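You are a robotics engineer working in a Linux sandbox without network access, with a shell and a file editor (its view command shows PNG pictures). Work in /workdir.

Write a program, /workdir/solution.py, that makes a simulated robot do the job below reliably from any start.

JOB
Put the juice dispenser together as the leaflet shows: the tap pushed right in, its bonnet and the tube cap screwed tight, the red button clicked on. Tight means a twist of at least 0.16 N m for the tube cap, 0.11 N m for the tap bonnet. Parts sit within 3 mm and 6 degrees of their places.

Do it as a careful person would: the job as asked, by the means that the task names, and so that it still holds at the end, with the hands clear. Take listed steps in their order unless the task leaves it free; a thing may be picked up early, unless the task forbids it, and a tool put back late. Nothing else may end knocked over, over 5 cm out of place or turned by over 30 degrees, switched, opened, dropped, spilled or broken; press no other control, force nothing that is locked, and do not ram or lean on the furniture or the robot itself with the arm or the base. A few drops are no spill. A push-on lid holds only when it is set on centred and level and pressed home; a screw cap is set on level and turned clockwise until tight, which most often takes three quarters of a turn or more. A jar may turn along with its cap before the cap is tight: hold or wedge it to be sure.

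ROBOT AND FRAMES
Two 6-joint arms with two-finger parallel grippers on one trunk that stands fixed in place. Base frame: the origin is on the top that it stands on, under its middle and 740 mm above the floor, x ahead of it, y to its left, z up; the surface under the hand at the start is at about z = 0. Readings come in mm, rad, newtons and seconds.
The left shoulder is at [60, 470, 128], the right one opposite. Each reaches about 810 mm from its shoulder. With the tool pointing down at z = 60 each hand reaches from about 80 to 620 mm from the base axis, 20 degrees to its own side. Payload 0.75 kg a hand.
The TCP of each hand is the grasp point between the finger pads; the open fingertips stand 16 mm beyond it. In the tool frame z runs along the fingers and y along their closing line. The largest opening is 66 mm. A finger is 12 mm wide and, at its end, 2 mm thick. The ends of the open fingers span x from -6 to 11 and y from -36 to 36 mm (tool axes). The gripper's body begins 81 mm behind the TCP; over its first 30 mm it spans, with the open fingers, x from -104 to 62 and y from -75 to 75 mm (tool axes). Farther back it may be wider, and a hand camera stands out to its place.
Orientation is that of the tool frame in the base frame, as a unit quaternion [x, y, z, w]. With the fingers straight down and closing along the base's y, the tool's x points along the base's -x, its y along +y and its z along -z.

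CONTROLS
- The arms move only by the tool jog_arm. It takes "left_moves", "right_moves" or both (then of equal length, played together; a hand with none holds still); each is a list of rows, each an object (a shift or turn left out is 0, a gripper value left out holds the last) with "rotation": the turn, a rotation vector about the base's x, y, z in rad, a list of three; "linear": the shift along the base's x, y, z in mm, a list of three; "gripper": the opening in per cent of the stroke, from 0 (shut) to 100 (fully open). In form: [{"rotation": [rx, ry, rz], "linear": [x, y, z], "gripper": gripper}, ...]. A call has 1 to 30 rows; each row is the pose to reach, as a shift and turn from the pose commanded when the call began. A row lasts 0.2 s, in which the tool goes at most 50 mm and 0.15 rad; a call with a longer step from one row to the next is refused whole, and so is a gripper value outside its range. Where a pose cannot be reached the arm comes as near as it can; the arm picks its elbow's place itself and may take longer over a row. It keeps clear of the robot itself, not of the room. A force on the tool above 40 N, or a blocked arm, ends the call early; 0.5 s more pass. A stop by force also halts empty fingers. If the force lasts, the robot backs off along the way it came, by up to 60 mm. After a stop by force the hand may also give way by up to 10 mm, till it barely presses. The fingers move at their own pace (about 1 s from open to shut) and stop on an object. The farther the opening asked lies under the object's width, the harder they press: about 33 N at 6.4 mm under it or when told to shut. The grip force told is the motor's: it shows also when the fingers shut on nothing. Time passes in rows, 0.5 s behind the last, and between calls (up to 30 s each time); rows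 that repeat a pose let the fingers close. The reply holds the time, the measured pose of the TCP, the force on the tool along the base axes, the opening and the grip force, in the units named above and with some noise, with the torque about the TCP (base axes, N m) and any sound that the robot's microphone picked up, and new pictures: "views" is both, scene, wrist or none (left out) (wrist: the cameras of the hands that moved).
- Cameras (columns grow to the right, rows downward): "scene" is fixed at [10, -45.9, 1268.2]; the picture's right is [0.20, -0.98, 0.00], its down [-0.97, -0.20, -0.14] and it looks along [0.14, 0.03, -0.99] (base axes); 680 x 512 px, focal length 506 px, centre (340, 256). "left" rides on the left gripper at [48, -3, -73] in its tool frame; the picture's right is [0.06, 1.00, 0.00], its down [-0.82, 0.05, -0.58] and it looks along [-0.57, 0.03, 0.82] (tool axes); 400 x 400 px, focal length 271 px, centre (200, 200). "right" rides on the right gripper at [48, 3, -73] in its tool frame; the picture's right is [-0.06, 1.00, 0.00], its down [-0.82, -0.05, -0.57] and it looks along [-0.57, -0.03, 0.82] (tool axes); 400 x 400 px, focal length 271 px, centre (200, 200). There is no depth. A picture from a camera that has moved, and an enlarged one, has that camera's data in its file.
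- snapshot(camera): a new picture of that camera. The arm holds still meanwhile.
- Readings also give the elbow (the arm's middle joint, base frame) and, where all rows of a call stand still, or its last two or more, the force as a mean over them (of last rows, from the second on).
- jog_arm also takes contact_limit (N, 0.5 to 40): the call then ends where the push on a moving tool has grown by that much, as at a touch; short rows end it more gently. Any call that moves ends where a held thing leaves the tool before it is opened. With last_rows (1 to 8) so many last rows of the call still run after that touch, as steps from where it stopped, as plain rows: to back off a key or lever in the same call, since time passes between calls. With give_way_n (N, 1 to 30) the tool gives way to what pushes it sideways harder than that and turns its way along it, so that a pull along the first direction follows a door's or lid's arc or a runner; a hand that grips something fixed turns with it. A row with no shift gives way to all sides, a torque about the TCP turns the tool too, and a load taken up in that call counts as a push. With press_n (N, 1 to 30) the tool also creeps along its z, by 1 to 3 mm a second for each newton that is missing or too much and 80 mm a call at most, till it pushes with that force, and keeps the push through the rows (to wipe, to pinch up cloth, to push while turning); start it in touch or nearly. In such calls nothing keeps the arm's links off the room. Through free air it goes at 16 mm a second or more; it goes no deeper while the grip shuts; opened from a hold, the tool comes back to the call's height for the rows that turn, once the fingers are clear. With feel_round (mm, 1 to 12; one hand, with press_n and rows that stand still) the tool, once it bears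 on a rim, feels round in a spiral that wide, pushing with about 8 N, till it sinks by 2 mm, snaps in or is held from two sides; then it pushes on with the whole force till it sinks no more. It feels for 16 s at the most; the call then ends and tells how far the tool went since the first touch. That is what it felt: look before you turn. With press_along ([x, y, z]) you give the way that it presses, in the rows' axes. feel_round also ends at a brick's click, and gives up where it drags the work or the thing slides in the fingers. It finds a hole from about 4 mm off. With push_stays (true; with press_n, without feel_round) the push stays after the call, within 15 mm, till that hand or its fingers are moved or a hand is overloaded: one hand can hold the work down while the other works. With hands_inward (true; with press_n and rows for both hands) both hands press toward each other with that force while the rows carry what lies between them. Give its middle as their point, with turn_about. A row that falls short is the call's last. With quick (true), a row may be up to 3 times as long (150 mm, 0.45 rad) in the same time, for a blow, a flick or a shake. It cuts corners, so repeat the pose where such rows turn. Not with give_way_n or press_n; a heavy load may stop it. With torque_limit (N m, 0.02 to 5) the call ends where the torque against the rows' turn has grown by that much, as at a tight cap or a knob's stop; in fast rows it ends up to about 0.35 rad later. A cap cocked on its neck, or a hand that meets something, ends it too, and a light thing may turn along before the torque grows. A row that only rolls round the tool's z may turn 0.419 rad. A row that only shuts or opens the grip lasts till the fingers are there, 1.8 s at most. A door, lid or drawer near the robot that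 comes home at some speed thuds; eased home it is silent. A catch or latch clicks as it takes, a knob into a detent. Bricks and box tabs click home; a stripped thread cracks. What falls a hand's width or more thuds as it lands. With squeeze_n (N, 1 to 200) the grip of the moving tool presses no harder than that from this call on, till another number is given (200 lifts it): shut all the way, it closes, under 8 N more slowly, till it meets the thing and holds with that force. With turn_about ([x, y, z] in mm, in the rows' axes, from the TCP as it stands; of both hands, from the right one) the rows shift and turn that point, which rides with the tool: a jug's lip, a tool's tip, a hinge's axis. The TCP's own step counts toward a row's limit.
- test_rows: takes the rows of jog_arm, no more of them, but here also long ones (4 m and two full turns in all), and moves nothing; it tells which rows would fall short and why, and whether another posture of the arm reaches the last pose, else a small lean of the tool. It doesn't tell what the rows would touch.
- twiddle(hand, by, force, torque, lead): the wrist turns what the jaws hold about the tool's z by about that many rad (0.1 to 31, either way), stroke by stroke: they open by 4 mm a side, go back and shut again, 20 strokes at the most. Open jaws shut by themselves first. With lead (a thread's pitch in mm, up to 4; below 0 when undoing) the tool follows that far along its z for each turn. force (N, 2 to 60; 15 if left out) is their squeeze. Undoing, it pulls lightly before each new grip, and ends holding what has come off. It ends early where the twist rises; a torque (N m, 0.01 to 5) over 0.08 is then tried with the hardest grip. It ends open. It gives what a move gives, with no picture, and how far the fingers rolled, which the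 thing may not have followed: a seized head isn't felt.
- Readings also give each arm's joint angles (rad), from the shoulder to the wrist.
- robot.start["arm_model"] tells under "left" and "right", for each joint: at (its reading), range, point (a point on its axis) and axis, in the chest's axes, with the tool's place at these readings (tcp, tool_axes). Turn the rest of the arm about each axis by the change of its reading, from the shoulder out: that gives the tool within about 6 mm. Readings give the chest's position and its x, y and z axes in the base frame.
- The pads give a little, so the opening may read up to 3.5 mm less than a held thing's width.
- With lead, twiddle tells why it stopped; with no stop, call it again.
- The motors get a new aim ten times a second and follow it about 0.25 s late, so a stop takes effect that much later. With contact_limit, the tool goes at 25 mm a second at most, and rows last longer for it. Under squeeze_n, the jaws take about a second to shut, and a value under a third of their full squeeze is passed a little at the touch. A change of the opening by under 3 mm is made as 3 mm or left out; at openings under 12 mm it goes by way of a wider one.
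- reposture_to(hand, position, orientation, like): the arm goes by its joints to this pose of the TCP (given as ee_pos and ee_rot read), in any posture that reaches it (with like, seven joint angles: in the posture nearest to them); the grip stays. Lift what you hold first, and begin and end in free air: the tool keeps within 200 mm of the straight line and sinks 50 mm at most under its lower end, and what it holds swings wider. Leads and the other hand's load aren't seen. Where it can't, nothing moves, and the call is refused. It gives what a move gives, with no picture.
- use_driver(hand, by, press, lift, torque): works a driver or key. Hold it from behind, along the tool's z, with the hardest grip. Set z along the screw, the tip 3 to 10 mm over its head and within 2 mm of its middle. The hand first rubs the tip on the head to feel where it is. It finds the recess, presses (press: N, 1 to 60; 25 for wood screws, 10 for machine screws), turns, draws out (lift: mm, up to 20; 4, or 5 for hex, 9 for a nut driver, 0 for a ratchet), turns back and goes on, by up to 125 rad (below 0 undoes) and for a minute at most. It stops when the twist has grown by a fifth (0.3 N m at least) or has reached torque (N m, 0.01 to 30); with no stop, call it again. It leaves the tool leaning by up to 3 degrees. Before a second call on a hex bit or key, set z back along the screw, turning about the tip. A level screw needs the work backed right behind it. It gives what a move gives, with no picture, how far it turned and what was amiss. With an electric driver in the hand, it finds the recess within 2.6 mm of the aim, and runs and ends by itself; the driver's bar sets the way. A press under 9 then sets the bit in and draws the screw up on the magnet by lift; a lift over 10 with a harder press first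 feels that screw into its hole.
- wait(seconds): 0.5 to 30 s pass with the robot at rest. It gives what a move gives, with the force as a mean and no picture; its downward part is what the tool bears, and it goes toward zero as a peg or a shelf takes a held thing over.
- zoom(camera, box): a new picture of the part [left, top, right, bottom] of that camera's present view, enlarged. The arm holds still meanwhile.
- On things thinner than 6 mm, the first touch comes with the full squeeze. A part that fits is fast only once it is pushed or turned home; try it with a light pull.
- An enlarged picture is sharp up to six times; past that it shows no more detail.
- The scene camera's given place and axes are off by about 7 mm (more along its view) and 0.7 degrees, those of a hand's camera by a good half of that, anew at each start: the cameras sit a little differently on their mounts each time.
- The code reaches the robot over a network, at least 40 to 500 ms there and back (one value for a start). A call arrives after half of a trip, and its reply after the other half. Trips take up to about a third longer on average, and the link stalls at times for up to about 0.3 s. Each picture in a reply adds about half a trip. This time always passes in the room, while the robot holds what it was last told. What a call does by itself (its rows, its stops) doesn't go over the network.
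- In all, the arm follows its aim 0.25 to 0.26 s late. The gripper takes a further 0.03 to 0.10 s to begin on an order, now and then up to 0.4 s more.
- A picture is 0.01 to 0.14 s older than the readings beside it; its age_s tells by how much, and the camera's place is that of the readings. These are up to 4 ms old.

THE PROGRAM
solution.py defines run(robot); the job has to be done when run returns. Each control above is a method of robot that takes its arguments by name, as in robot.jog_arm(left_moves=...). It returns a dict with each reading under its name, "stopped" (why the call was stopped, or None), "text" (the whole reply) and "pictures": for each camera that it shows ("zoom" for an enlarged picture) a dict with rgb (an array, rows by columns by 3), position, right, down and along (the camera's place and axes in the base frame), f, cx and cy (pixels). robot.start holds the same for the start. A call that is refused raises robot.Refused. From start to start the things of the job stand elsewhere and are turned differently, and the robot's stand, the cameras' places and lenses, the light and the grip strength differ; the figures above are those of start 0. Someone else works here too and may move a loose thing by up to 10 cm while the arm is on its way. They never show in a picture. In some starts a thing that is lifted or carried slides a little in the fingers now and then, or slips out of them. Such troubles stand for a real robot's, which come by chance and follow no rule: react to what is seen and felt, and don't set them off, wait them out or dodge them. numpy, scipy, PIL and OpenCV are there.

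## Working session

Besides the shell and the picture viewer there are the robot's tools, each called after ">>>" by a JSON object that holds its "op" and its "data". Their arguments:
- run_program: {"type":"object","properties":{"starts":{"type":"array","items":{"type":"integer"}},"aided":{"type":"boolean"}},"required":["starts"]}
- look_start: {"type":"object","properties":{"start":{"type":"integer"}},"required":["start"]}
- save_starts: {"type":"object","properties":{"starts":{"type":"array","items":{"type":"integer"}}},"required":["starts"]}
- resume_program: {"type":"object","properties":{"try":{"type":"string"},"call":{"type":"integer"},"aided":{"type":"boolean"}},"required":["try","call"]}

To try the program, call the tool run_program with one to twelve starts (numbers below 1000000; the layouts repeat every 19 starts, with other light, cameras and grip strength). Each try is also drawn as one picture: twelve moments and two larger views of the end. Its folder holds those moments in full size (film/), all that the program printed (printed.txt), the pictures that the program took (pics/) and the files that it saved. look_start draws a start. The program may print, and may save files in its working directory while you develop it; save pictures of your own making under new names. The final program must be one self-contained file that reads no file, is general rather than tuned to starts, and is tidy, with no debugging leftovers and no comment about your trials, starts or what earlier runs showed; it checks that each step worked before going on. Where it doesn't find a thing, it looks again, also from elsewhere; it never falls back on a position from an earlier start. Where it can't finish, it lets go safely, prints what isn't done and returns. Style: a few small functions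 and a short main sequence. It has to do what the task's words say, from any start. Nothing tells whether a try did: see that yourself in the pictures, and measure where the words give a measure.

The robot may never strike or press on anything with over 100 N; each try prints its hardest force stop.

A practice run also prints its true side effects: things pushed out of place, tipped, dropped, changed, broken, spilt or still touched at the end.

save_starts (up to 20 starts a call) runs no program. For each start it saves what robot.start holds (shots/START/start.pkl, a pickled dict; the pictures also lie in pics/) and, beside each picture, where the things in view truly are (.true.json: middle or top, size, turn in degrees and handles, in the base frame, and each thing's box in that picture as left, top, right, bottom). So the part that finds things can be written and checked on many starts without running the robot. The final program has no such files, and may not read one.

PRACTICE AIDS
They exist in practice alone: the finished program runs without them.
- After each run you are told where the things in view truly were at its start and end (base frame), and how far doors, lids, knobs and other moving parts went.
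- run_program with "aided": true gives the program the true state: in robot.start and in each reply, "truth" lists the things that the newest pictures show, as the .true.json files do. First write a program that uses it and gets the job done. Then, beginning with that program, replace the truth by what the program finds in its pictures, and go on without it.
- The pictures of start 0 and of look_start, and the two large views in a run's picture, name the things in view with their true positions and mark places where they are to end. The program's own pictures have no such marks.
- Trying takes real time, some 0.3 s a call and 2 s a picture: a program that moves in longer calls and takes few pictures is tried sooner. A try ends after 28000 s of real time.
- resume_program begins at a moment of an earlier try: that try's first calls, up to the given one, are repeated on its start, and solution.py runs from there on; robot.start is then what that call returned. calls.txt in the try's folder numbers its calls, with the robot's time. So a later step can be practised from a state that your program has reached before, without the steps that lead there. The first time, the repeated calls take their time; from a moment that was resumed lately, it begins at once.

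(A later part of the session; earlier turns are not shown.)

View /workdir/pics/a.png

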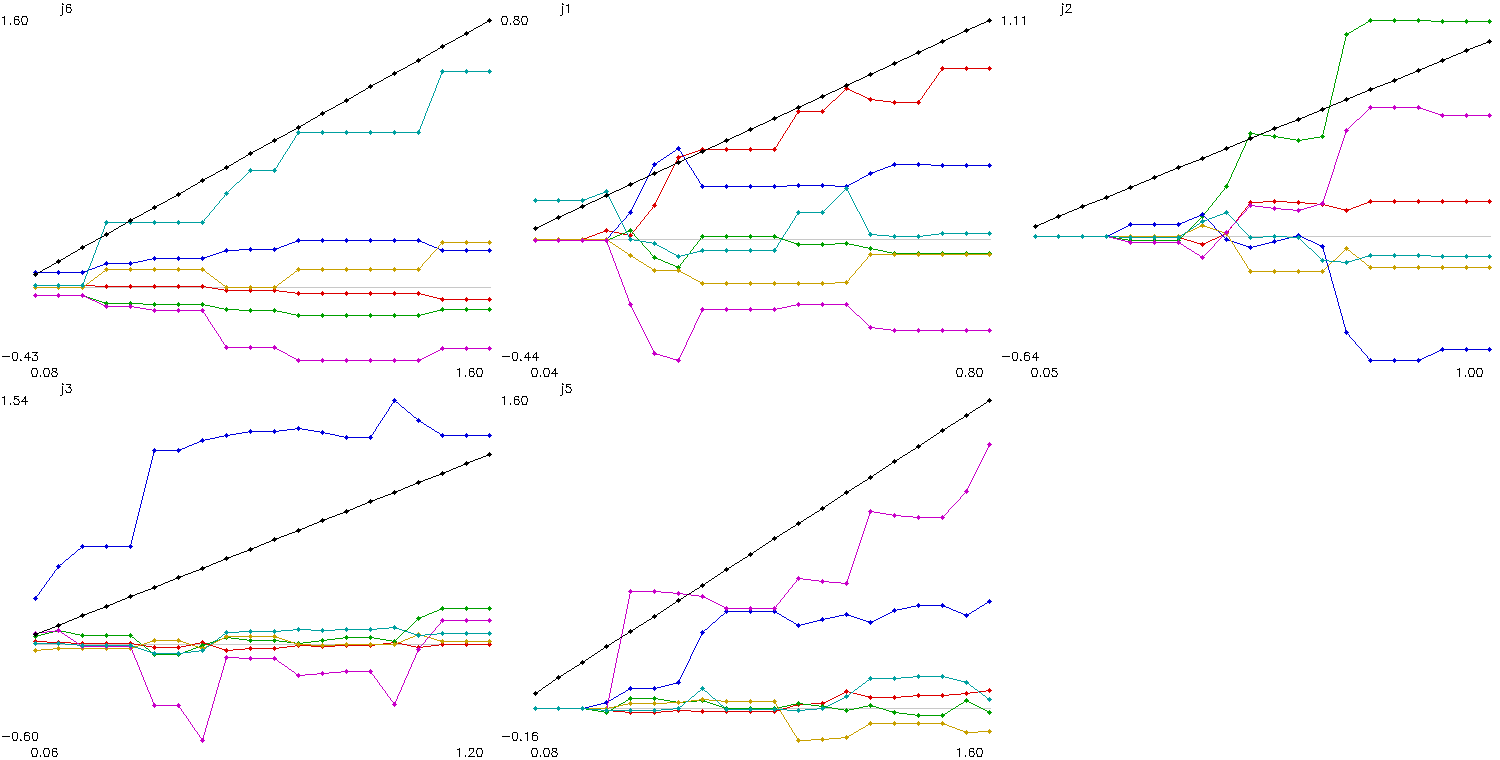

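```bash
cd /workdir; ls; ls src dev runs; wc -l src/*.py; cat solution.py
```

```text
dev
pics
runs
shots
solution.py
src
start0
tool_a.py
tool_layouts.py
dev:
__pycache__
build.py
dbg.py
fits.py
kin.py
lib0.py
meas.py
plot.py
sheet.py
showlog.py
sol.py
t1.py
t2.pkl
t2.py
t3.pkl
t3.py
t4.py
t5.py
t6.py
t7.py
vis0.py

runs:
001_start0
003_start14
004_start14
005_start14
006_start14
007_start14
008_start14
009_start14
009_start3
009_start33
010_start16
011_start16
012_start16
013_start16
014_start16

src:
a_geometry.py
b_parts.py
c_vision.py
d_robot.py
e_handling.py
  241 src/a_geometry.py
   36 src/b_parts.py
  232 src/c_vision.py
  260 src/d_robot.py
  120 src/e_handling.py
  889 total
import sys; sys.path.insert(0,'/workdir/dev')
from dbg import *
def run(robot):
    c=restore(robot,'010_start16/cal'); T=c.things; arm=c.left; s=1; out={}; st_=T['stand']
    Q=viewpoints(c,arm,apply(st_.pose,np.array([0,0,130.])),(190,220),30,3000); q0=Q[Q[:,2].argsort()[len(Q)//3]]; log(q0*57.3)
    c.travel(arm,q0); q0=arm.nearest(arm.command,arm.q)
    for j,st in((1,.08),(2,.1)):
        q0=q0+np.eye(6)[j]*np.radians(2); arm.jog([chain(s,q0)[-1]]*2); o=[]
        for i in range(16):
            q0=q0+np.eye(6)[j]*np.radians(st); arm.jog([chain(s,q0)[-1]]*2); v=c.hand_view(arm)
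            g,cov=c.survey.predict(v,st_.place); f=best_fit(v,st_.model,g,cov*9)
            tool=st_.pose@inv(f.pose)@inv(c.survey.mount(v))
            o.append(np.degrees(np.r_[arm.joints,joints_for(s,tool),q0,np.delete(c.reply['left_joint angles'],2)]))
        out[j]=(st,np.array(o))
    pickle.dump(out,open('out.pkl','wb'))
```

```bash
cd /workdir; cat src/a_geometry.py src/b_parts.py
```

```text
"""Assemble the juice dispenser in the order of its leaflet.

Lengths are in mm and angles in rad. Poses are 4x4 matrices in the base frame.
Things are located by fitting edge models to pictures; the same fits calibrate
the arms and the cameras while the job goes on.
"""
import cv2
import numpy as np
from scipy.spatial.transform import Rotation

PI = np.pi
X, Y, Z = range(3)


class Trouble(Exception):
    """A step did not work."""


# ---------------------------------------------------------------- poses

def shift(x=0.0, y=0.0, z=0.0):
    pose = np.eye(4)
    pose[:3, 3] = x, y, z
    return pose


def turn(axis, angle):
    """Rotation about a coordinate axis; an array of angles gives an array of poses."""
    i, j = (axis + 1) % 3, (axis + 2) % 3
    pose = np.tile(np.eye(4), np.shape(angle) + (1, 1))
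    pose[..., i, i] = pose[..., j, j] = np.cos(angle)
    pose[..., j, i] = np.sin(angle)
    pose[..., i, j] = -np.sin(angle)
    return pose


inv = np.linalg.inv
norm = np.linalg.norm


def apply(pose, points):
    return points @ np.swapaxes(pose[..., :3, :3], -1, -2) + (pose[..., None, :3, 3] if pose.ndim > 2 else pose[:3, 3])


def to_vector(pose):
    """Shift and rotation vector of a pose."""
    return np.r_[pose[:3, 3], Rotation.from_matrix(pose[:3, :3]).as_rotvec()]


def to_pose(vector):
    pose = shift(*vector[:3])
    pose[:3, :3] = Rotation.from_rotvec(vector[3:]).as_matrix()
    return pose


def adjoint(pose):
    """Carries a small motion from the frame of the pose to its parent frame."""
    rotation = pose[:3, :3]
    return np.block([[rotation, np.cross(pose[:3, 3], rotation.T).T], [np.zeros((3, 3)), rotation]])


def apart(a, b):
    """Distance and angle between two poses."""
    offset = to_vector(inv(a) @ b)
    return norm(offset[:3]), norm(offset[3:])


def heading(pose):
    return np.arctan2(pose[1, 0], pose[0, 0])


def circle(count):
    return np.arange(count) * 2 * PI / count


# ---------------------------------------------------------------- arm kinematics

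SHOULDER = {1: np.array([60, 470, 128.0]), -1: np.array([60, -470, 128.0])}
UPPER_ARM, FOREARM, HAND = (59.55, 0, 300), 300, 199.7
AXES = (Z, Y, Y, Z, Y, Z)
LOWEST = np.array([-2.9, -1.7, 0.45, -2.9, 0.2, -2.95])
HIGHEST = np.array([2.9, 1.17, 2.9, 2.9, 2.1, 2.95])


def chain(side, q):
    """Frames of the six joints and of the tool; side is 1 for the left arm, -1 for the right."""
    links = (0, 0, 0), UPPER_ARM, (0, 0, FOREARM), (0, 0, 0), (0, 0, 0), (0, 0, HAND)
    pose, frames = shift(*SHOULDER[side]), []
    for j, axis in enumerate(AXES):
        frames.append(pose @ turn(axis, q[..., j] * (-side if axis == Z else 1)))
        pose = frames[-1] @ shift(*links[j])
    return frames + [pose]


def joints_for(side, pose):
    """Inverse kinematics, not a number where the pose is out of reach."""
    wrist = pose[..., :3, 3] - HAND * pose[..., :3, 2] - SHOULDER[side]
    x, y, z = np.moveaxis(wrist, -1, 0)
    upper, bend = norm(UPPER_ARM), np.arctan2(UPPER_ARM[0], UPPER_ARM[2])
    with np.errstate(invalid='ignore'):
        elbow = np.arccos((x * x + y * y + z * z - upper ** 2 - FOREARM ** 2) / (2 * upper * FOREARM))
    waist = np.arctan2(y, x)
    lean = np.arctan2(np.hypot(x, y), z) - np.arctan2(FOREARM * np.sin(elbow), upper + FOREARM * np.cos(elbow))
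    rest = turn(Y, -lean - elbow) @ turn(Z, -waist) @ pose
    return np.stack([-side * waist, lean - bend, elbow + bend,
                     -side * np.arctan2(rest[..., 1, 2], rest[..., 0, 2]),
                     np.arccos(np.clip(rest[..., 2, 2], -1, 1)),
                     -side * np.arctan2(rest[..., 2, 1], -rest[..., 2, 0])], -1)


def slack(q):
    """How far the joints stay from their limits; negative where they cannot be used."""
    return np.nan_to_num(np.minimum(q - LOWEST, HIGHEST - q), nan=-1.0).min(-1)


# ---------------------------------------------------------------- shapes

class Box:
    """A solid block standing on its centre point; drawn tells which of its edges show."""

    def __init__(self, size, place=np.eye(4), drawn='all'):
        self.half = np.array(size, float) / 2
        self.place, self.drawn, self.solid, self.opaque = place @ shift(z=self.half[Z]), drawn, True, True

    def edges(self, eye, step):
        points, ways = [], []
        for axis in range(3):
            count = max(1, round(2 * self.half[axis] / step))
            for u, v in (-1, -1), (-1, 1), (1, -1), (1, 1):
                edge = np.zeros((count, 3))
                edge[:, axis] = ((np.arange(count) + 0.5) / count * 2 - 1) * 0.95
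                edge[:, (axis + 1) % 3], edge[:, (axis + 2) % 3] = u, v
                if self.drawn == 'all' or edge[0, Z] > -1:
                    points.append(edge * self.half)
                    ways.append(np.tile(np.eye(3)[axis], (count, 1)))
        return np.vstack(points), np.vstack(ways)

    def hides(self, eye, rays, grow):
        with np.errstate(all='ignore'):
            a, b = (-self.half - grow - eye) / rays, (self.half + grow - eye) / rays
        return np.maximum(np.minimum(a, b).max(1), 0) < np.minimum(np.maximum(a, b).min(1), 1)

    def distance(self, points):
        beyond = np.abs(points) - self.half
        return norm(np.maximum(beyond, 0), axis=-1) + np.minimum(beyond.max(-1), 0)


class Tube:
    """A cylinder along z from bottom to top, hollow if it has a bore."""

    def __init__(self, radius, bottom, top, bore=0, place=np.eye(4), drawn='all', opaque=True):
        self.radius, self.bottom, self.top, self.bore = radius, bottom, top, bore
        self.place, self.drawn, self.solid, self.opaque = place, drawn, True, opaque

    def edges(self, eye, step):
        points, ways = [], []
        for radius in filter(None, (self.radius, self.bore)):
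            a = circle(max(12, int(2 * PI * radius / step)))
            for z in {'all': (self.bottom, self.top), 'top': (self.top,), 'sides': ()}[self.drawn]:
                points.append(np.c_[radius * np.cos(a), radius * np.sin(a), 0 * a + z])
                ways.append(np.c_[-np.sin(a), np.cos(a), 0 * a])
        count = max(1, int((self.top - self.bottom) / step))
        z = self.bottom + (np.arange(count) + 0.5) / count * (self.top - self.bottom)
        for sign in -1, 1:
            a = np.arctan2(eye[Y], eye[X]) + sign * np.arccos(self.radius / max(norm(eye[:2]), self.radius))
            points.append(np.c_[0 * z + self.radius * np.cos(a), 0 * z + self.radius * np.sin(a), z])
            ways.append(np.tile([0, 0, 1.0], (count, 1)))
            if norm(eye[:2]) < self.radius + 2:
                points[-1], ways[-1] = points[-1][:0], ways[-1][:0]
        return np.vstack(points), np.vstack(ways)

    def hides(self, eye, rays, grow):
        def within(radius):
            a, b = (rays[:, :2] ** 2).sum(1) + 1e-12, rays[:, :2] @ eye[:2]
            root = np.sqrt(np.maximum(b * b - a * (eye[:2] @ eye[:2] - radius ** 2), 0))
            return (-b - root) / a, (-b + root) / a
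        with np.errstate(all='ignore'):
            u, v = (self.bottom - grow - eye[Z]) / rays[:, Z], (self.top + grow - eye[Z]) / rays[:, Z]
        enter, leave = within(self.radius + grow)
        enter = np.maximum(np.maximum(enter, np.minimum(u, v)), 0)
        leave = np.minimum(np.minimum(leave, np.maximum(u, v)), 1)
        first, last = within(max(self.bore - grow, 0))
        return (enter < leave) & ((enter < first) | (leave > last))

    def distance(self, points):
        r, z = norm(points[..., :2], axis=-1), points[..., Z]
        sideways = np.maximum(r - self.radius, self.bore - r) if self.bore else r - self.radius
        along = np.maximum(z - self.top, self.bottom - z)
        return np.hypot(np.maximum(sideways, 0), np.maximum(along, 0)) + np.minimum(np.maximum(sideways, along), 0)


class Line:
    """Visible edges through the given corners, without a body."""

    def __init__(self, corners):
        self.corners = np.array(corners, float)
        self.place, self.drawn, self.solid, self.opaque = np.eye(4), 'all', False, False

    def edges(self, eye, step):
        points, ways = [], []
        for a, b in zip(self.corners, self.corners[1:]):
            count = max(1, round(norm(b - a) / step))
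            points.append(a + (np.arange(count)[:, None] + 0.5) / count * (b - a))
            ways.append(np.tile((b - a) / norm(b - a), (count, 1)))
        return np.vstack(points), np.vstack(ways)


def rectangle(width, depth, z, x=0.0, y=0.0):
    return Line([(x + u * width / 2, y + v * depth / 2, z) for u, v in ((-1, -1), (1, -1), (1, 1), (-1, 1), (-1, -1))])


def ring(radius, z):
    return Line([(radius * np.cos(a), radius * np.sin(a), z) for a in np.linspace(0, 2 * PI, 13 + int(2 * radius))])


def hidden(model, eye, points, grow=-0.15):
    """Which points the model hides from the eye, all in the model's frame."""
    result = np.zeros(len(points), bool)
    for shape in model:
        if shape.opaque:
            into = inv(shape.place)
            origin = apply(into, eye)
            result |= shape.hides(origin, apply(into, points) - origin, grow)
    return result


def outline(model, eye, step):
    """Points on the edges that the eye sees, and the directions of these edges."""
    points, ways = [], []
    for shape in model:
        if shape.drawn:
            p, w = shape.edges(apply(inv(shape.place), eye), step)
            points.append(apply(shape.place, p))
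            ways.append(w @ shape.place[:3, :3].T)
    points, ways = np.vstack(points), np.vstack(ways)
    seen = ~hidden(model, eye, points)
    return points[seen], ways[seen]


def distance(model, pose, points):
    return np.min([s.distance(apply(inv(pose @ s.place), points)) for s in model if s.solid], axis=0)


# ---------------------------------------------------------------- the parts
# A part's origin is the middle of its foot. The stand's lies under its column and
# the tap's where its two axes cross. The front of stand, tank and tap is their -y.

ALONG_Y = turn(X, -PI / 2)
HEXAGON = [np.array([np.cos(a), 0, np.sin(a)]) for a in np.arange(7) * PI / 3 + PI / 6]
SPIGOT_HEIGHT, TAP_OUT = 22.0, 121.0
MODELS = {
    'stand': [Box((148, 236, 10), shift(y=-44.3), 'top'), Tube(71, 10, 112), Tube(71, 112, 147, 67, drawn='top'),
              ring(66.9, 112.1), rectangle(93, 57, 10, y=-TAP_OUT)]
    + [Box((21.2, 16.2, 23), shift(x, y, 112)) for x in (-28.9, 28.9) for y in (-37.4, 37.4)]
    + [Box((10.8, 43, 23), shift(x, 0, 112)) for x in (-54.1, 54.1)],
    'pan': [Box((90, 56, 3), drawn=None), rectangle(90, 56, 15.5), rectangle(85, 51, 15.5)]
    + [Box((90, 2.5, 15), shift(y=y), None) for y in (-26.7, 26.7)]
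    + [Box((2.5, 56, 15), shift(x=x), None) for x in (-43.7, 43.7)],
    'grid': [Box((80, 46, 21), drawn='top')] + [rectangle(4.2, 35, 21, x) for x in range(-32, 33, 8)],
    'block': [Box((95, 56, 21), drawn='top')],
    'tank': [Tube(65, 0, 120, 62, drawn='top', opaque=False), Tube(65, 0, 3, opaque=False),
             Tube(25.3, 3, 21, 21.1, drawn='top', opaque=False),
             Tube(12.9, -87.3, -63, place=shift(z=SPIGOT_HEIGHT) @ ALONG_Y)],
    'tap': [Tube(12, -16, 23), Tube(5.8, -32, -16), Tube(9.5, 8, 29, place=ALONG_Y), Tube(12.3, 29, 34, place=ALONG_Y),
            Tube(8, 34, 55, place=ALONG_Y, drawn=None), Line([9.3 * c + (0, 54.5, 0) for c in HEXAGON])]
    + [Line([9.3 * c + (0, y, 0) for y in (35, 54)]) for c in HEXAGON[:6]],
    'plunger': [Tube(6.1, 0, 24), Tube(3.5, 24, 49.5)],
    'bonnet': [Tube(16.3, 0, 16, 4.5, drawn='top')],
    'button': [Tube(11, 0, 13, drawn='top'), Tube(8, 13, 16, drawn='top')],
    'tube': [Tube(20, 0, 120, 18.3)],
    'cap': [Tube(24.3, 0, 16, drawn='top')],
    'lid': [Tube(67, 6, 8), Tube(45, 0, 18, drawn=None), Tube(20, 18, 28, drawn=None, opaque=False), Tube(12.7, 33, 46.5)],
    'holder': [Box((110, 80, 22), drawn='top'), Tube(6.6, 21, 22.05, place=shift(-30, -21), drawn='top'),
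               Box((20, 8, 7), shift(-28, 27, 22), None)],
    'leaflet': [Box((420, 193, 100)), Box((420, 130, 180), shift(y=31)), Box((420, 70, 265), shift(y=61))],
    'pole': [Tube(50, 0, 60), Tube(25, 0, 1300)],
}
```

```bash
cd /workdir; cat src/c_vision.py src/d_robot.py
```

```text
# ---------------------------------------------------------------- pictures

class View:
    """A picture with its camera data. Hand pictures know the arm's joints and mask its fingers."""

    def __init__(self, picture, arm=None):
        self.rgb, self.f = picture['rgb'], picture['f']
        self.centre = np.array([picture['cx'], picture['cy']]) - 0.5
        self.size = np.array(self.rgb.shape[1::-1])
        self.image = cv2.GaussianBlur(16 * np.sqrt(self.rgb.astype(np.float32) + 8), (0, 0), 0.7)
        u, _, v = np.linalg.svd(np.c_[picture['right'], picture['down'], picture['along']])
        self.mount = shift(*picture['position'])
        self.mount[:3, :3] = u @ v
        self.arm, self.blockers, self.maps = arm, [], None
        self.mask = np.zeros(self.rgb.shape[:2], np.uint8)
        if arm:
            self.q, self.mount = arm.q, inv(arm.reading) @ self.mount

    def pixels(self, points):
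        return self.centre + self.f * points[..., :2] / np.maximum(points[..., 2:], 1)

    def rays(self, pixels):
        return np.concatenate([(pixels - self.centre) / self.f, np.ones_like(pixels[..., :1])], -1)

    def cover(self, points):
        """Masks the convex body with these corners, given in the camera's frame."""
        corners = np.clip(self.pixels(points), -1e4, 1e4).astype(np.int32)
        cv2.fillConvexPoly(self.mask, cv2.convexHull(corners), 1)

    def shows(self, points):
        """Which points, in the camera's frame, are in the picture and behind nothing known."""
        uv = self.pixels(points)
        ok = (points[:, Z] > 10) & (uv > 2).all(1) & (uv < self.size - 3).all(1)
        ok[ok] = self.mask[uv[ok, 1].astype(int), uv[ok, 0].astype(int)] == 0
        for model, pose in self.blockers:
            into = inv(pose)
            ok[ok] = ~hidden(model, into[:3, 3], apply(into, points[ok]), 0.3)
        return ok

    def project(self, model, pose, spacing=4):
        """Edge points of a model: in its own frame, in the camera's, in the picture, and their normals."""
        own, ways = outline(model, inv(pose)[:3, 3], spacing * max(norm(pose[:3, 3]), 60) / self.f)
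        points = apply(pose, own)
        uv = self.pixels(points)
        along = self.pixels(points + 0.1 * ways @ pose[:3, :3].T) - uv
        return own, points, uv, along[:, ::-1] * (-1, 1) / (norm(along, axis=1, keepdims=True) + 1e-12)

    def sample(self, uv):
        uv = uv.astype(np.float32)
        return cv2.remap(self.image, uv[..., 0], uv[..., 1], cv2.INTER_LINEAR, borderMode=cv2.BORDER_REPLICATE)

    def nearest_edges(self, uv, normals, reach):
        """For each point the offset to the likeliest edge along its normal, and a weight."""
        steps = np.arange(-reach - 1, reach + 1.01, 0.5)
        across = uv[:, None] + steps[:, None] * normals[:, None]
        along = normals[:, None, ::-1] * (1, -1)
        profile = np.mean([self.sample(across + k * along) for k in (-1.5, 0, 1.5)], axis=0)
        slope = norm(profile[:, 2:] - profile[:, :-2], axis=2)
        before, here, after = slope[:, :-2], slope[:, 1:-1], slope[:, 2:]
        merit = ((here >= before) & (here > after)) * here / (here + 12) * np.exp(-1.4 * (steps[2:-2] / reach) ** 2)
        best = np.arange(len(uv)), merit.argmax(1)
        a, b, c = before[best], here[best], after[best]
        offset = steps[2:-2][best[1]] + 0.5 * np.clip(0.5 * (a - c) / np.minimum(a - 2 * b + c, -1e-6), -0.5, 0.5)
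        return offset, (merit[best] > 0) * b * b / (b * b + 36)


def edge_maps(image, blur):
    """How clearly each pixel lies on an edge whose normal has one of eight directions."""
    gx, gy = cv2.Sobel(image, cv2.CV_32F, 1, 0) / 8, cv2.Sobel(image, cv2.CV_32F, 0, 1) / 8
    xx, xy, yy = (gx * gx).sum(2), (gx * gy).sum(2), (gy * gy).sum(2)
    maps = []
    for a in circle(16)[:8]:
        energy = np.float32(np.cos(a) ** 2 * xx + np.sin(2 * a) * xy + np.sin(a) ** 2 * yy)
        clear = (energy / (xx + yy + 1e-3)) ** 4 * energy / (energy + 50)
        maps.append(cv2.GaussianBlur(cv2.dilate(clear, np.ones((3, 3))), (0, 0), blur))
    return maps


def direction_bins(normals):
    return np.round(np.arctan2(normals[:, 1], normals[:, 0]) * 8 / PI).astype(int) % 8


def peaks(scores, count, spacing):
    scores = scores.copy()
    for _ in range(count):
        v, u = np.unravel_index(scores.argmax(), scores.shape)
        yield u, v, scores[v, u]
        scores[max(0, v - spacing):v + spacing + 1, max(0, u - spacing):u + spacing + 1] = -np.inf


def likely_shifts(view, model, pose, radius):
    """The picture shifts within the radius at which the model's outline matches best."""
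    _, points, uv, normals = view.project(model, pose, 6)
    ok = view.shows(points)
    if view.maps is None:
        view.maps = [np.where(view.mask, 0.15, m) for m in edge_maps(view.image, 1.5)]
    maps = [np.pad(m, radius, constant_values=0.15) for m in view.maps]
    scores = np.zeros((2 * radius + 1, 2 * radius + 1))
    for (u, v), k in zip(np.round(uv[ok]).astype(int), direction_bins(normals[ok])):
        scores += maps[k][v:v + 2 * radius + 1, u:u + 2 * radius + 1]
    return [np.array([u, v]) - radius for u, v, _ in peaks(scores, 3, 4)]


class Fit:
    """A model's pose in the camera's frame, refined on the picture's edges from an uncertain guess."""

    def __init__(self, view, model, guess, covariance, reach, jump=None):
        self.pose, self.score, self.count, self.settled = guess, 0.0, 0, False
        prior = inv(covariance)
        for radius in [r for r in (12, 9, 7, 5, 4, 3) if r <= reach] + [2.5, 2, 1.5]:
            own, points, uv, normals = view.project(model, self.pose)
            ok = view.shows(points)
            if ok.sum() < 10:
                return
            own, points, uv, normals = own[ok], points[ok], uv[ok], normals[ok]
            slope = np.c_[normals, -(normals * points[:, :2]).sum(1) / points[:, Z]] * view.f / points[:, Z:]
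            slope = slope @ self.pose[:3, :3]
            jacobian = np.c_[slope, np.cross(own, slope)]
            if jump is None:
                offset, weight = view.nearest_edges(uv, normals, radius)
            else:
                offset, weight, jump = normals @ jump, np.full(len(uv), 0.03), None
            misfit = offset * (weight[0] != 0.03)
            for _ in range(4):
                weighted = jacobian.T * (weight / (1 + (misfit / (0.4 * radius)) ** 2) ** 2)
                information, pull = weighted @ jacobian, weighted @ offset
                step = np.linalg.solve(information + prior, pull - prior @ to_vector(inv(guess) @ self.pose))
                misfit = offset - jacobian @ step
            self.pose = self.pose @ to_pose(step)
        self.information, self.pull = information, pull - information @ step
        self.count, self.score = len(uv), float(np.mean(weight * np.exp(-misfit ** 2)))
        error = to_vector(inv(guess) @ self.pose)
        self.surprise = float(np.sqrt(error @ prior @ error))


def best_fit(view, model, guess, covariance):
    """Fits the model, searching as widely as the covariance of the guess calls for."""
    spread = guess[:3, :3] @ covariance[:3, :3] @ guess[:3, :3].T
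    radius = int(3 * np.sqrt(spread[X, X] + spread[Y, Y]) * view.f / max(guess[Z, 3], 50))
    fits = [Fit(view, model, guess, covariance, radius)]
    if radius > 5:
        fits += [Fit(view, model, guess, covariance, radius / 3 + 3, jump)
                 for jump in likely_shifts(view, model, guess, min(radius, 90))]
    return max(fits, key=lambda fit: fit.score and fit.score - 0.002 * fit.surprise ** 2)


# ---------------------------------------------------------------- calibration

def spread(sideways, up, tilt, yaw):
    """Covariance of a pose in its own frame."""
    return np.diag(np.square([sideways, sideways, up, tilt, tilt, yaw]))


class Survey:
    """Least squares over all sightings for joint offsets, camera mounts and resting things.

    The unknowns are six joint offsets and six mount errors for each arm, six errors
    of the scene camera, and six more for each place at which a thing has rested.
    """
    ARM = [0.02, 0.02, 0.02, 0.06, 0.05, 0.01] + [4] * 3 + [0.007] * 3
    SIGMA = np.array(2 * ARM + [7, 7, 12] + [0.012] * 3)
    CAMERA_NOISE, MODEL_NOISE = spread(0.5, 0.5, 0.002, 0.002), spread(0.2, 0.5, 0.004, 0.003)

    def __init__(self):
        self.errors, self.covariance = np.zeros(30), np.diag(self.SIGMA ** 2)
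        self.places, self.priors, self.sightings = [], [], []

    def offsets(self, side):
        return self.errors[6 - 6 * side:][:6]

    def mount(self, view):
        return view.mount @ to_pose(self.errors[12 - 6 * view.arm.side if view.arm else 24:][:6])

    def camera(self, view):
        """The camera's pose, and how it moves with the thirty calibration errors."""
        jacobian = np.zeros((6, 30))
        if not view.arm:
            jacobian[:, 24:] = np.eye(6)
            return self.mount(view), jacobian
        side, first = view.arm.side, 6 - 6 * view.arm.side
        frames = chain(side, view.q + self.offsets(side))
        pose = frames[-1] @ self.mount(view)
        for j, axis in enumerate(AXES):
            jacobian[:, first + j] = adjoint(inv(pose) @ frames[j])[:, 3 + axis] * (-side if axis == Z else 1)
        jacobian[:, first + 6:first + 12] = np.eye(6)
        return pose, jacobian

    def add_place(self, pose, covariance):
        self.places.append(pose)
        self.priors.append((pose, inv(covariance)))
        self.covariance = np.pad(self.covariance, (0, 6))
        self.covariance[-6:, -6:] = covariance
        return len(self.places) - 1

    def linearise(self, view, place):
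        """A place as the camera should see it, its unknowns, its Jacobian and the noise left over."""
        camera, jacobian = self.camera(view)
        pose = inv(camera) @ self.places[place]
        carry = adjoint(inv(pose))
        unknowns = np.r_[0:30, 30 + 6 * place:36 + 6 * place]
        noise = carry @ self.CAMERA_NOISE @ carry.T + self.MODEL_NOISE
        return pose, unknowns, np.c_[-carry @ jacobian, np.eye(6)], noise

    def predict(self, view, place):
        pose, unknowns, jacobian, noise = self.linearise(view, place)
        return pose, jacobian @ self.covariance[np.ix_(unknowns, unknowns)] @ jacobian.T + noise

    def add(self, view, place, fit):
        self.sightings.append((view, place, fit))

    def solve(self):
        for _ in range(2):
            size = len(self.covariance)
            normal, pull = np.zeros((size, size)), np.zeros(size)
            normal[:30, :30], pull[:30] = np.diag(self.SIGMA ** -2), -self.errors / self.SIGMA ** 2
            for k, (pose, weight) in enumerate(self.priors):
                own = slice(30 + 6 * k, 36 + 6 * k)
                normal[own, own], pull[own] = weight, -weight @ to_vector(inv(pose) @ self.places[k])
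            for view, place, fit in self.sightings:
                pose, unknowns, jacobian, noise = self.linearise(view, place)
                damp = inv(np.eye(6) + fit.information @ noise)
                weight, error = damp @ fit.information, to_vector(inv(pose) @ fit.pose)
                trust = 1 / (1 + error @ weight @ error / 15) if fit.settled else 1
                normal[np.ix_(unknowns, unknowns)] += trust * jacobian.T @ weight @ jacobian
                pull[unknowns] += trust * jacobian.T @ (weight @ error + damp @ fit.pull)
                fit.settled = True
            self.covariance = inv(normal)
            step = self.covariance @ pull
            self.errors += step[:30]
            self.places = [pose @ to_pose(d) for pose, d in zip(self.places, step[30:].reshape(-1, 6))]


# ---------------------------------------------------------------- the arms

FULL_GAP = 66.0
# Cross-sections of a finger: z, lowest x, highest x, inner and outer face beyond the half gap.
FINGER = np.array([(16, -3, 9, 0, 2), (8, -6, 12, 0.5, 5), (0, -8, 14, 1, 8), (-10, -12, 16, 2, 11), (-20, -15, 19, 2.5, 15),
                   (-30, -19, 23, 3, 20), (-40, -23, 27, 4, 25), (-52, -28, 35, 5, 28), (-62, -28, 33, 6, 28),
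                   (-72, -20, 25, 6, 28)])
# Spheres (x, y, z, radius) that stand for the gripper's body and its cameras.
GRIPPER = np.array([(x, y, z, 10) for x in (-10, 14) for y in range(-68, 69, 17) for z in (-88, -98)]
                   + [(35, 0, -90, 8), (52, 0, -87, 13), (-50, 0, -128, 15), (-8, 0, -122, 36), (-8, 0, -160, 38), (0, 0, -200, 42)]
                   + [(x, y, z, 19) for x, z in ((-97, -119), (-80, -124)) for y in (-12, 12)], float)
# Half the dead band that friction leaves between each joint's command and its reading.
DEAD_BAND = np.radians([0.1, 0.65, 0.55, 0.1, 0.2, 0.1])


def finger_corners(gap, side, grow=0.0):
    """Corners of one finger in the tool frame, four for each cross-section."""
    return np.array([[(x, side * (gap / 2 + y), z + grow) for x in (x0 - grow, x1 + grow) for y in (y0 - grow, y1 + grow)]
                     for z, x0, x1, y0, y1 in FINGER])


class Arm:
    """One arm. Its methods take true poses and make up for calibration errors and joint friction."""

    def __init__(self, cell, name, side):
        self.cell, self.name, self.side = cell, name, side
        self.held, self.grip = None, None
        self.read(cell.robot.start)
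        self.command, self.sag = self.reading, np.zeros(6)

    def read(self, reply):
        self.reading = shift(*reply[self.name + '_ee_pos'])
        self.reading[:3, :3] = Rotation.from_quat(reply[self.name + '_ee_rot']).as_matrix()
        self.gap, self.force = reply[self.name + '_finger_gap'], np.array(reply[self.name + '_contact_force'])
        self.q = self.nearest(self.reading, np.delete(reply[self.name + '_joint angles'], 2))

    def nearest(self, pose, q):
        """The joints for a pose, if they lie close to the given ones."""
        exact = joints_for(self.side, pose)
        return exact if np.abs(exact - q).max() < 0.5 else q

    @property
    def joints(self):
        return self.q + self.cell.survey.offsets(self.side)

    @property
    def pose(self):
        return chain(self.side, self.joints)[-1]

    @property
    def other(self):
        return next(arm for arm in self.cell.arms if arm is not self)

    def spheres(self, q, gap):
        """Centres and radii of spheres that fill the arm, for one posture or many."""
        frames = chain(self.side, q)
        fingers = np.concatenate([finger_corners(gap, side).reshape(-1, 3) for side in (-1, 1)])
        shoulder, elbow, wrist = (frames[j][..., None, :3, 3] for j in (1, 2, 4))
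        share = np.linspace(0, 1, 7)[:, None]
        centres = [apply(frames[-1], np.r_[fingers, GRIPPER[:, :3]]),
                   elbow + share * (wrist - elbow), shoulder + share * (elbow - shoulder)]
        return np.concatenate(centres, -2), np.r_[np.zeros(len(fingers)), GRIPPER[:, 3], [38] * 7, [48] * 7]

    def rows(self, poses):
        base = self.command
        return [{'linear': (pose[:3, 3] - base[:3, 3]).tolist(), 'rotation': to_vector(pose @ inv(base))[3:].tolist()}
                for pose in poses]

    def jog(self, poses, gap=None, **options):
        """Commands poses as the motors read them; tells why the motion stopped early, if it did."""
        for first in range(0, len(poses), 30):
            batch = poses[first:first + 30]
            rows = self.rows(batch)
            if gap is not None:
                rows[0]['gripper'] = float(np.clip(100 * gap / FULL_GAP, 0, 100))
            stopped = self.cell.call('jog_arm', **{self.name + '_moves': rows}, **options).get('stopped')
            self.command = batch[-1]
            if stopped or 'press_n' in options or 'give_way_n' in options:
                self.command = chain(self.side, self.q + self.sag)[-1]
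            if stopped:
                return stopped

    def follow(self, path, pace=35, free=True, **options):
        """Goes through postures, leading each joint by its dead band; free means that nothing is touched."""
        start = anchor = self.q
        lead, way, poses = self.nearest(self.command, start) - start, np.zeros(6), []
        for goal in np.array(path) - self.cell.survey.offsets(self.side):
            goal = np.where(np.abs(goal - anchor) > 0.0008, goal, anchor)
            way = np.where(goal != anchor, np.sign(goal - anchor), way)
            lead = np.where(way != 0, self.sag + way * DEAD_BAND, lead)
            probe = chain(self.side, np.linspace(anchor, goal, 9))[-1]
            length, angle = np.max([apart(a, b) for a, b in zip(probe, probe[1:])], axis=0) * 8
            count = int(max(length / pace, angle / min(0.1, pace / 150))) + 1
            poses += list(chain(self.side, np.linspace(anchor, goal, count + 1)[1:] + lead)[-1])
            anchor = goal
        stopped = self.jog(poses + poses[-1:], **options)
        if free and not stopped:
            lag = self.nearest(self.command, self.q) - self.q
            moved = (way != 0) & (np.abs(self.q - start) > 0.002)
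            self.sag = np.where(moved, lag - way * DEAD_BAND, np.clip(self.sag, lag - DEAD_BAND, lag + DEAD_BAND))
        return stopped

    def glide(self, goal, pace=12, **options):
        """Moves the tool on a straight line."""
        start = self.pose
        length, angle = apart(start, goal)
        motion = to_vector(inv(start) @ goal)
        count = int(max(length / pace, angle / 0.08)) + 1
        path = joints_for(self.side, np.array([start @ to_pose(motion * (k + 1) / count) for k in range(count)]))
        if np.isnan(path).any() or np.abs(np.diff(np.r_[[self.joints], path], axis=0)).max() > 1:
            raise Trouble(f'the {self.name} arm cannot go straight to its goal')
        return self.follow(path, 1.3 * pace, **options)

    def settle(self, goal, tolerance=0.6, tries=5):
        """Creeps up to a pose in free air."""
        for _ in range(tries):
            length, angle = apart(self.pose, goal)
            if length < tolerance and angle < tolerance / 100:
                break
            self.glide(goal)

    def set_gap(self, gap, **options):
        self.jog([self.command], gap, **options)


# ---------------------------------------------------------------- the workplace

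class Thing:
    def __init__(self, name):
        self.name, self.model, self.pose, self.place = name, MODELS[name], None, None


class Cell:
    """The robot, what it knows about the things, and ways to look and to move among them."""

    def __init__(self, robot):
        self.robot, self.survey = robot, Survey()
        self.things = {name: Thing(name) for name in MODELS}
        self.things['pole'].pose = np.eye(4)
        self.arms = self.left, self.right = Arm(self, 'left', 1), Arm(self, 'right', -1)
        self.random = np.random.default_rng(0)

    def call(self, control, **arguments):
        self.reply = getattr(self.robot, control)(**arguments)
        for arm in self.arms:
            if arm.name + '_ee_pos' in self.reply:
                arm.read(self.reply)
            if arm.held:
                arm.held.pose = arm.pose @ arm.grip
        return self.reply

    def expect(self, thing, pose, covariance):
        """Notes that a thing now rests about there."""
        thing.pose, thing.place = pose, self.survey.add_place(pose, covariance)

    def hand_view(self, arm):
        view = View(self.call('snapshot', camera=arm.name)['pictures'][arm.name], arm)
        into = inv(self.survey.mount(view))
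        for side in -1, 1:
            corners = apply(into, finger_corners(arm.gap, side, 1.2))
            for a, b in zip(corners[:8], corners[1:]):
                view.cover(np.r_[a, b])
        return view

    def known(self, but=()):
        return [thing for thing in self.things.values() if thing.pose is not None and thing not in but]

    def match(self, view, thing, guess, covariance):
        into = inv(self.survey.camera(view)[0])
        view.blockers = [(other.model, into @ other.pose) for other in self.known(but=[thing])]
        return best_fit(view, thing.model, guess, covariance)

    def sight(self, view, thing, least=0.4):
        """Measures a resting thing in a view; tells whether it was there."""
        fit = self.match(view, thing, *self.survey.predict(view, thing.place))
        if fit.score < least or fit.surprise > 6:
            return False
        self.survey.add(view, thing.place, fit)
        self.survey.solve()
        thing.pose = self.survey.camera(view)[0] @ fit.pose
        return True

    def sight_held(self, view, least=0.35):
        """Measures how the held thing sits in the fingers; tells whether it was there."""
        arm, mount = view.arm, self.survey.mount(view)
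        carry = adjoint(inv(arm.grip))
        play = carry @ np.diag(np.square([2, 1, 1.5, 0.03, 0.05, 0.02])) @ carry.T
        fit = self.match(view, arm.held, inv(mount) @ arm.grip, play)
        if fit.score < least:
            return False
        arm.grip = mount @ fit.pose
        arm.held.pose = arm.pose @ arm.grip
        return True

    def clearance(self, arm, q, gap=None, but=(), load=None):
        """The least distance from the arm, and from a load (thing, grip), to everything else."""
        centres, radii = arm.spheres(q, arm.gap if gap is None else gap)
        room = np.min(centres[..., Z] - radii + 15 * (radii == 0), axis=-1)
        if load:
            points = apply(load[1], surface_points(load[0].name))
            centres = np.concatenate([centres, apply(chain(arm.side, q)[-1], points)], -2)
            radii, but = np.r_[radii, np.zeros(len(points))], [*but, load[0]]
            room = np.minimum(room, np.min(centres[..., -len(points):, Z], axis=-1))
        for thing in self.known(but):
            near = norm(centres[..., :2] - thing.pose[:2, 3], axis=-1) - radii < EXTENT[thing.name] + 40
            if near.any():
                gaps = np.full(near.shape, 40.0)
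                gaps[near] = distance(thing.model, thing.pose, centres[near]) - np.broadcast_to(radii, near.shape)[near]
                room = np.minimum(room, gaps.min(-1))
        others, sizes = arm.other.spheres(arm.other.joints, arm.other.gap)
        between = norm(centres[..., ::2, None, :] - others[::3], axis=-1) - radii[::2, None] - sizes[::3]
        return np.minimum(room, between.min((-1, -2)) - 15)

    def route(self, arm, goal, gap):
        """Postures that lead to the goal clear of everything: directly, or else by raised detours."""
        start, load = arm.joints, arm.held and (arm.held, arm.grip)
        margins = np.minimum(self.clearance(arm, np.array([start, goal]), gap, load=load) - 2, 22)

        def clear(a, b):
            path = np.linspace(a, b, int(np.abs(b - a).max() / 0.04) + 2)
            tips = chain(arm.side, path)[-1][:, :3, 3]
            needed = np.min([margin + 0.25 * norm(tips - chain(arm.side, end)[-1][:3, 3], axis=1)
                             for margin, end in zip(margins, (start, goal))], axis=0)
            return (self.clearance(arm, path, gap, load=load) > np.minimum(needed, 22)).all()

        def raised(q, scatter):
            back, fold = self.random.uniform((0, -0.4), (0.9, 0.6))
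            q = q + (0, -back, fold, 0, back - fold, 0) + scatter * self.random.normal(size=6)
            return np.clip(q, LOWEST, HIGHEST)

        if clear(start, goal):
            return [goal]
        for scatter in 0.02, 0.05, 0.15, 0.3, 0.5:
            detours = [[raised(start, scatter), raised(goal, scatter)] for _ in range(25)]
            detours += [[raised(start + (goal - start) * self.random.random(), scatter)] for _ in range(25)]
            detours.sort(key=lambda via: norm(np.diff([start, *via, goal], axis=0)[:, :5], axis=1).sum())
            for via in detours:
                if all(clear(a, b) for a, b in zip([start, *via], [*via, goal])):
                    return [*via, goal]
        raise Trouble(f'the {arm.name} arm finds no free way')

    def travel(self, arm, goal, gap=None):
        """Takes the arm to a posture, or to a pose, through free air."""
        q = goal if goal.ndim == 1 else joints_for(arm.side, goal)
        if slack(q) < -0.1:
            raise Trouble(f'the {arm.name} arm cannot reach its goal')
        stopped = arm.follow(self.route(arm, q, max(arm.gap, gap or 0)), 25 if arm.held else 35, gap=gap)
        if stopped:
            raise Trouble(f'the {arm.name} arm was stopped: {stopped}')


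def surface_points(name):
    """Points that outline a thing's solid shapes."""
    return np.vstack([apply(s.place, s.edges(np.array([1e3, 0, 0]), 12)[0]) for s in MODELS[name] if s.solid and s.drawn]
                     or [MODELS[name][1].edges(None, 12)[0]])


EXTENT = {name: norm(surface_points(name)[:, :2], axis=1).max() for name in MODELS}
```

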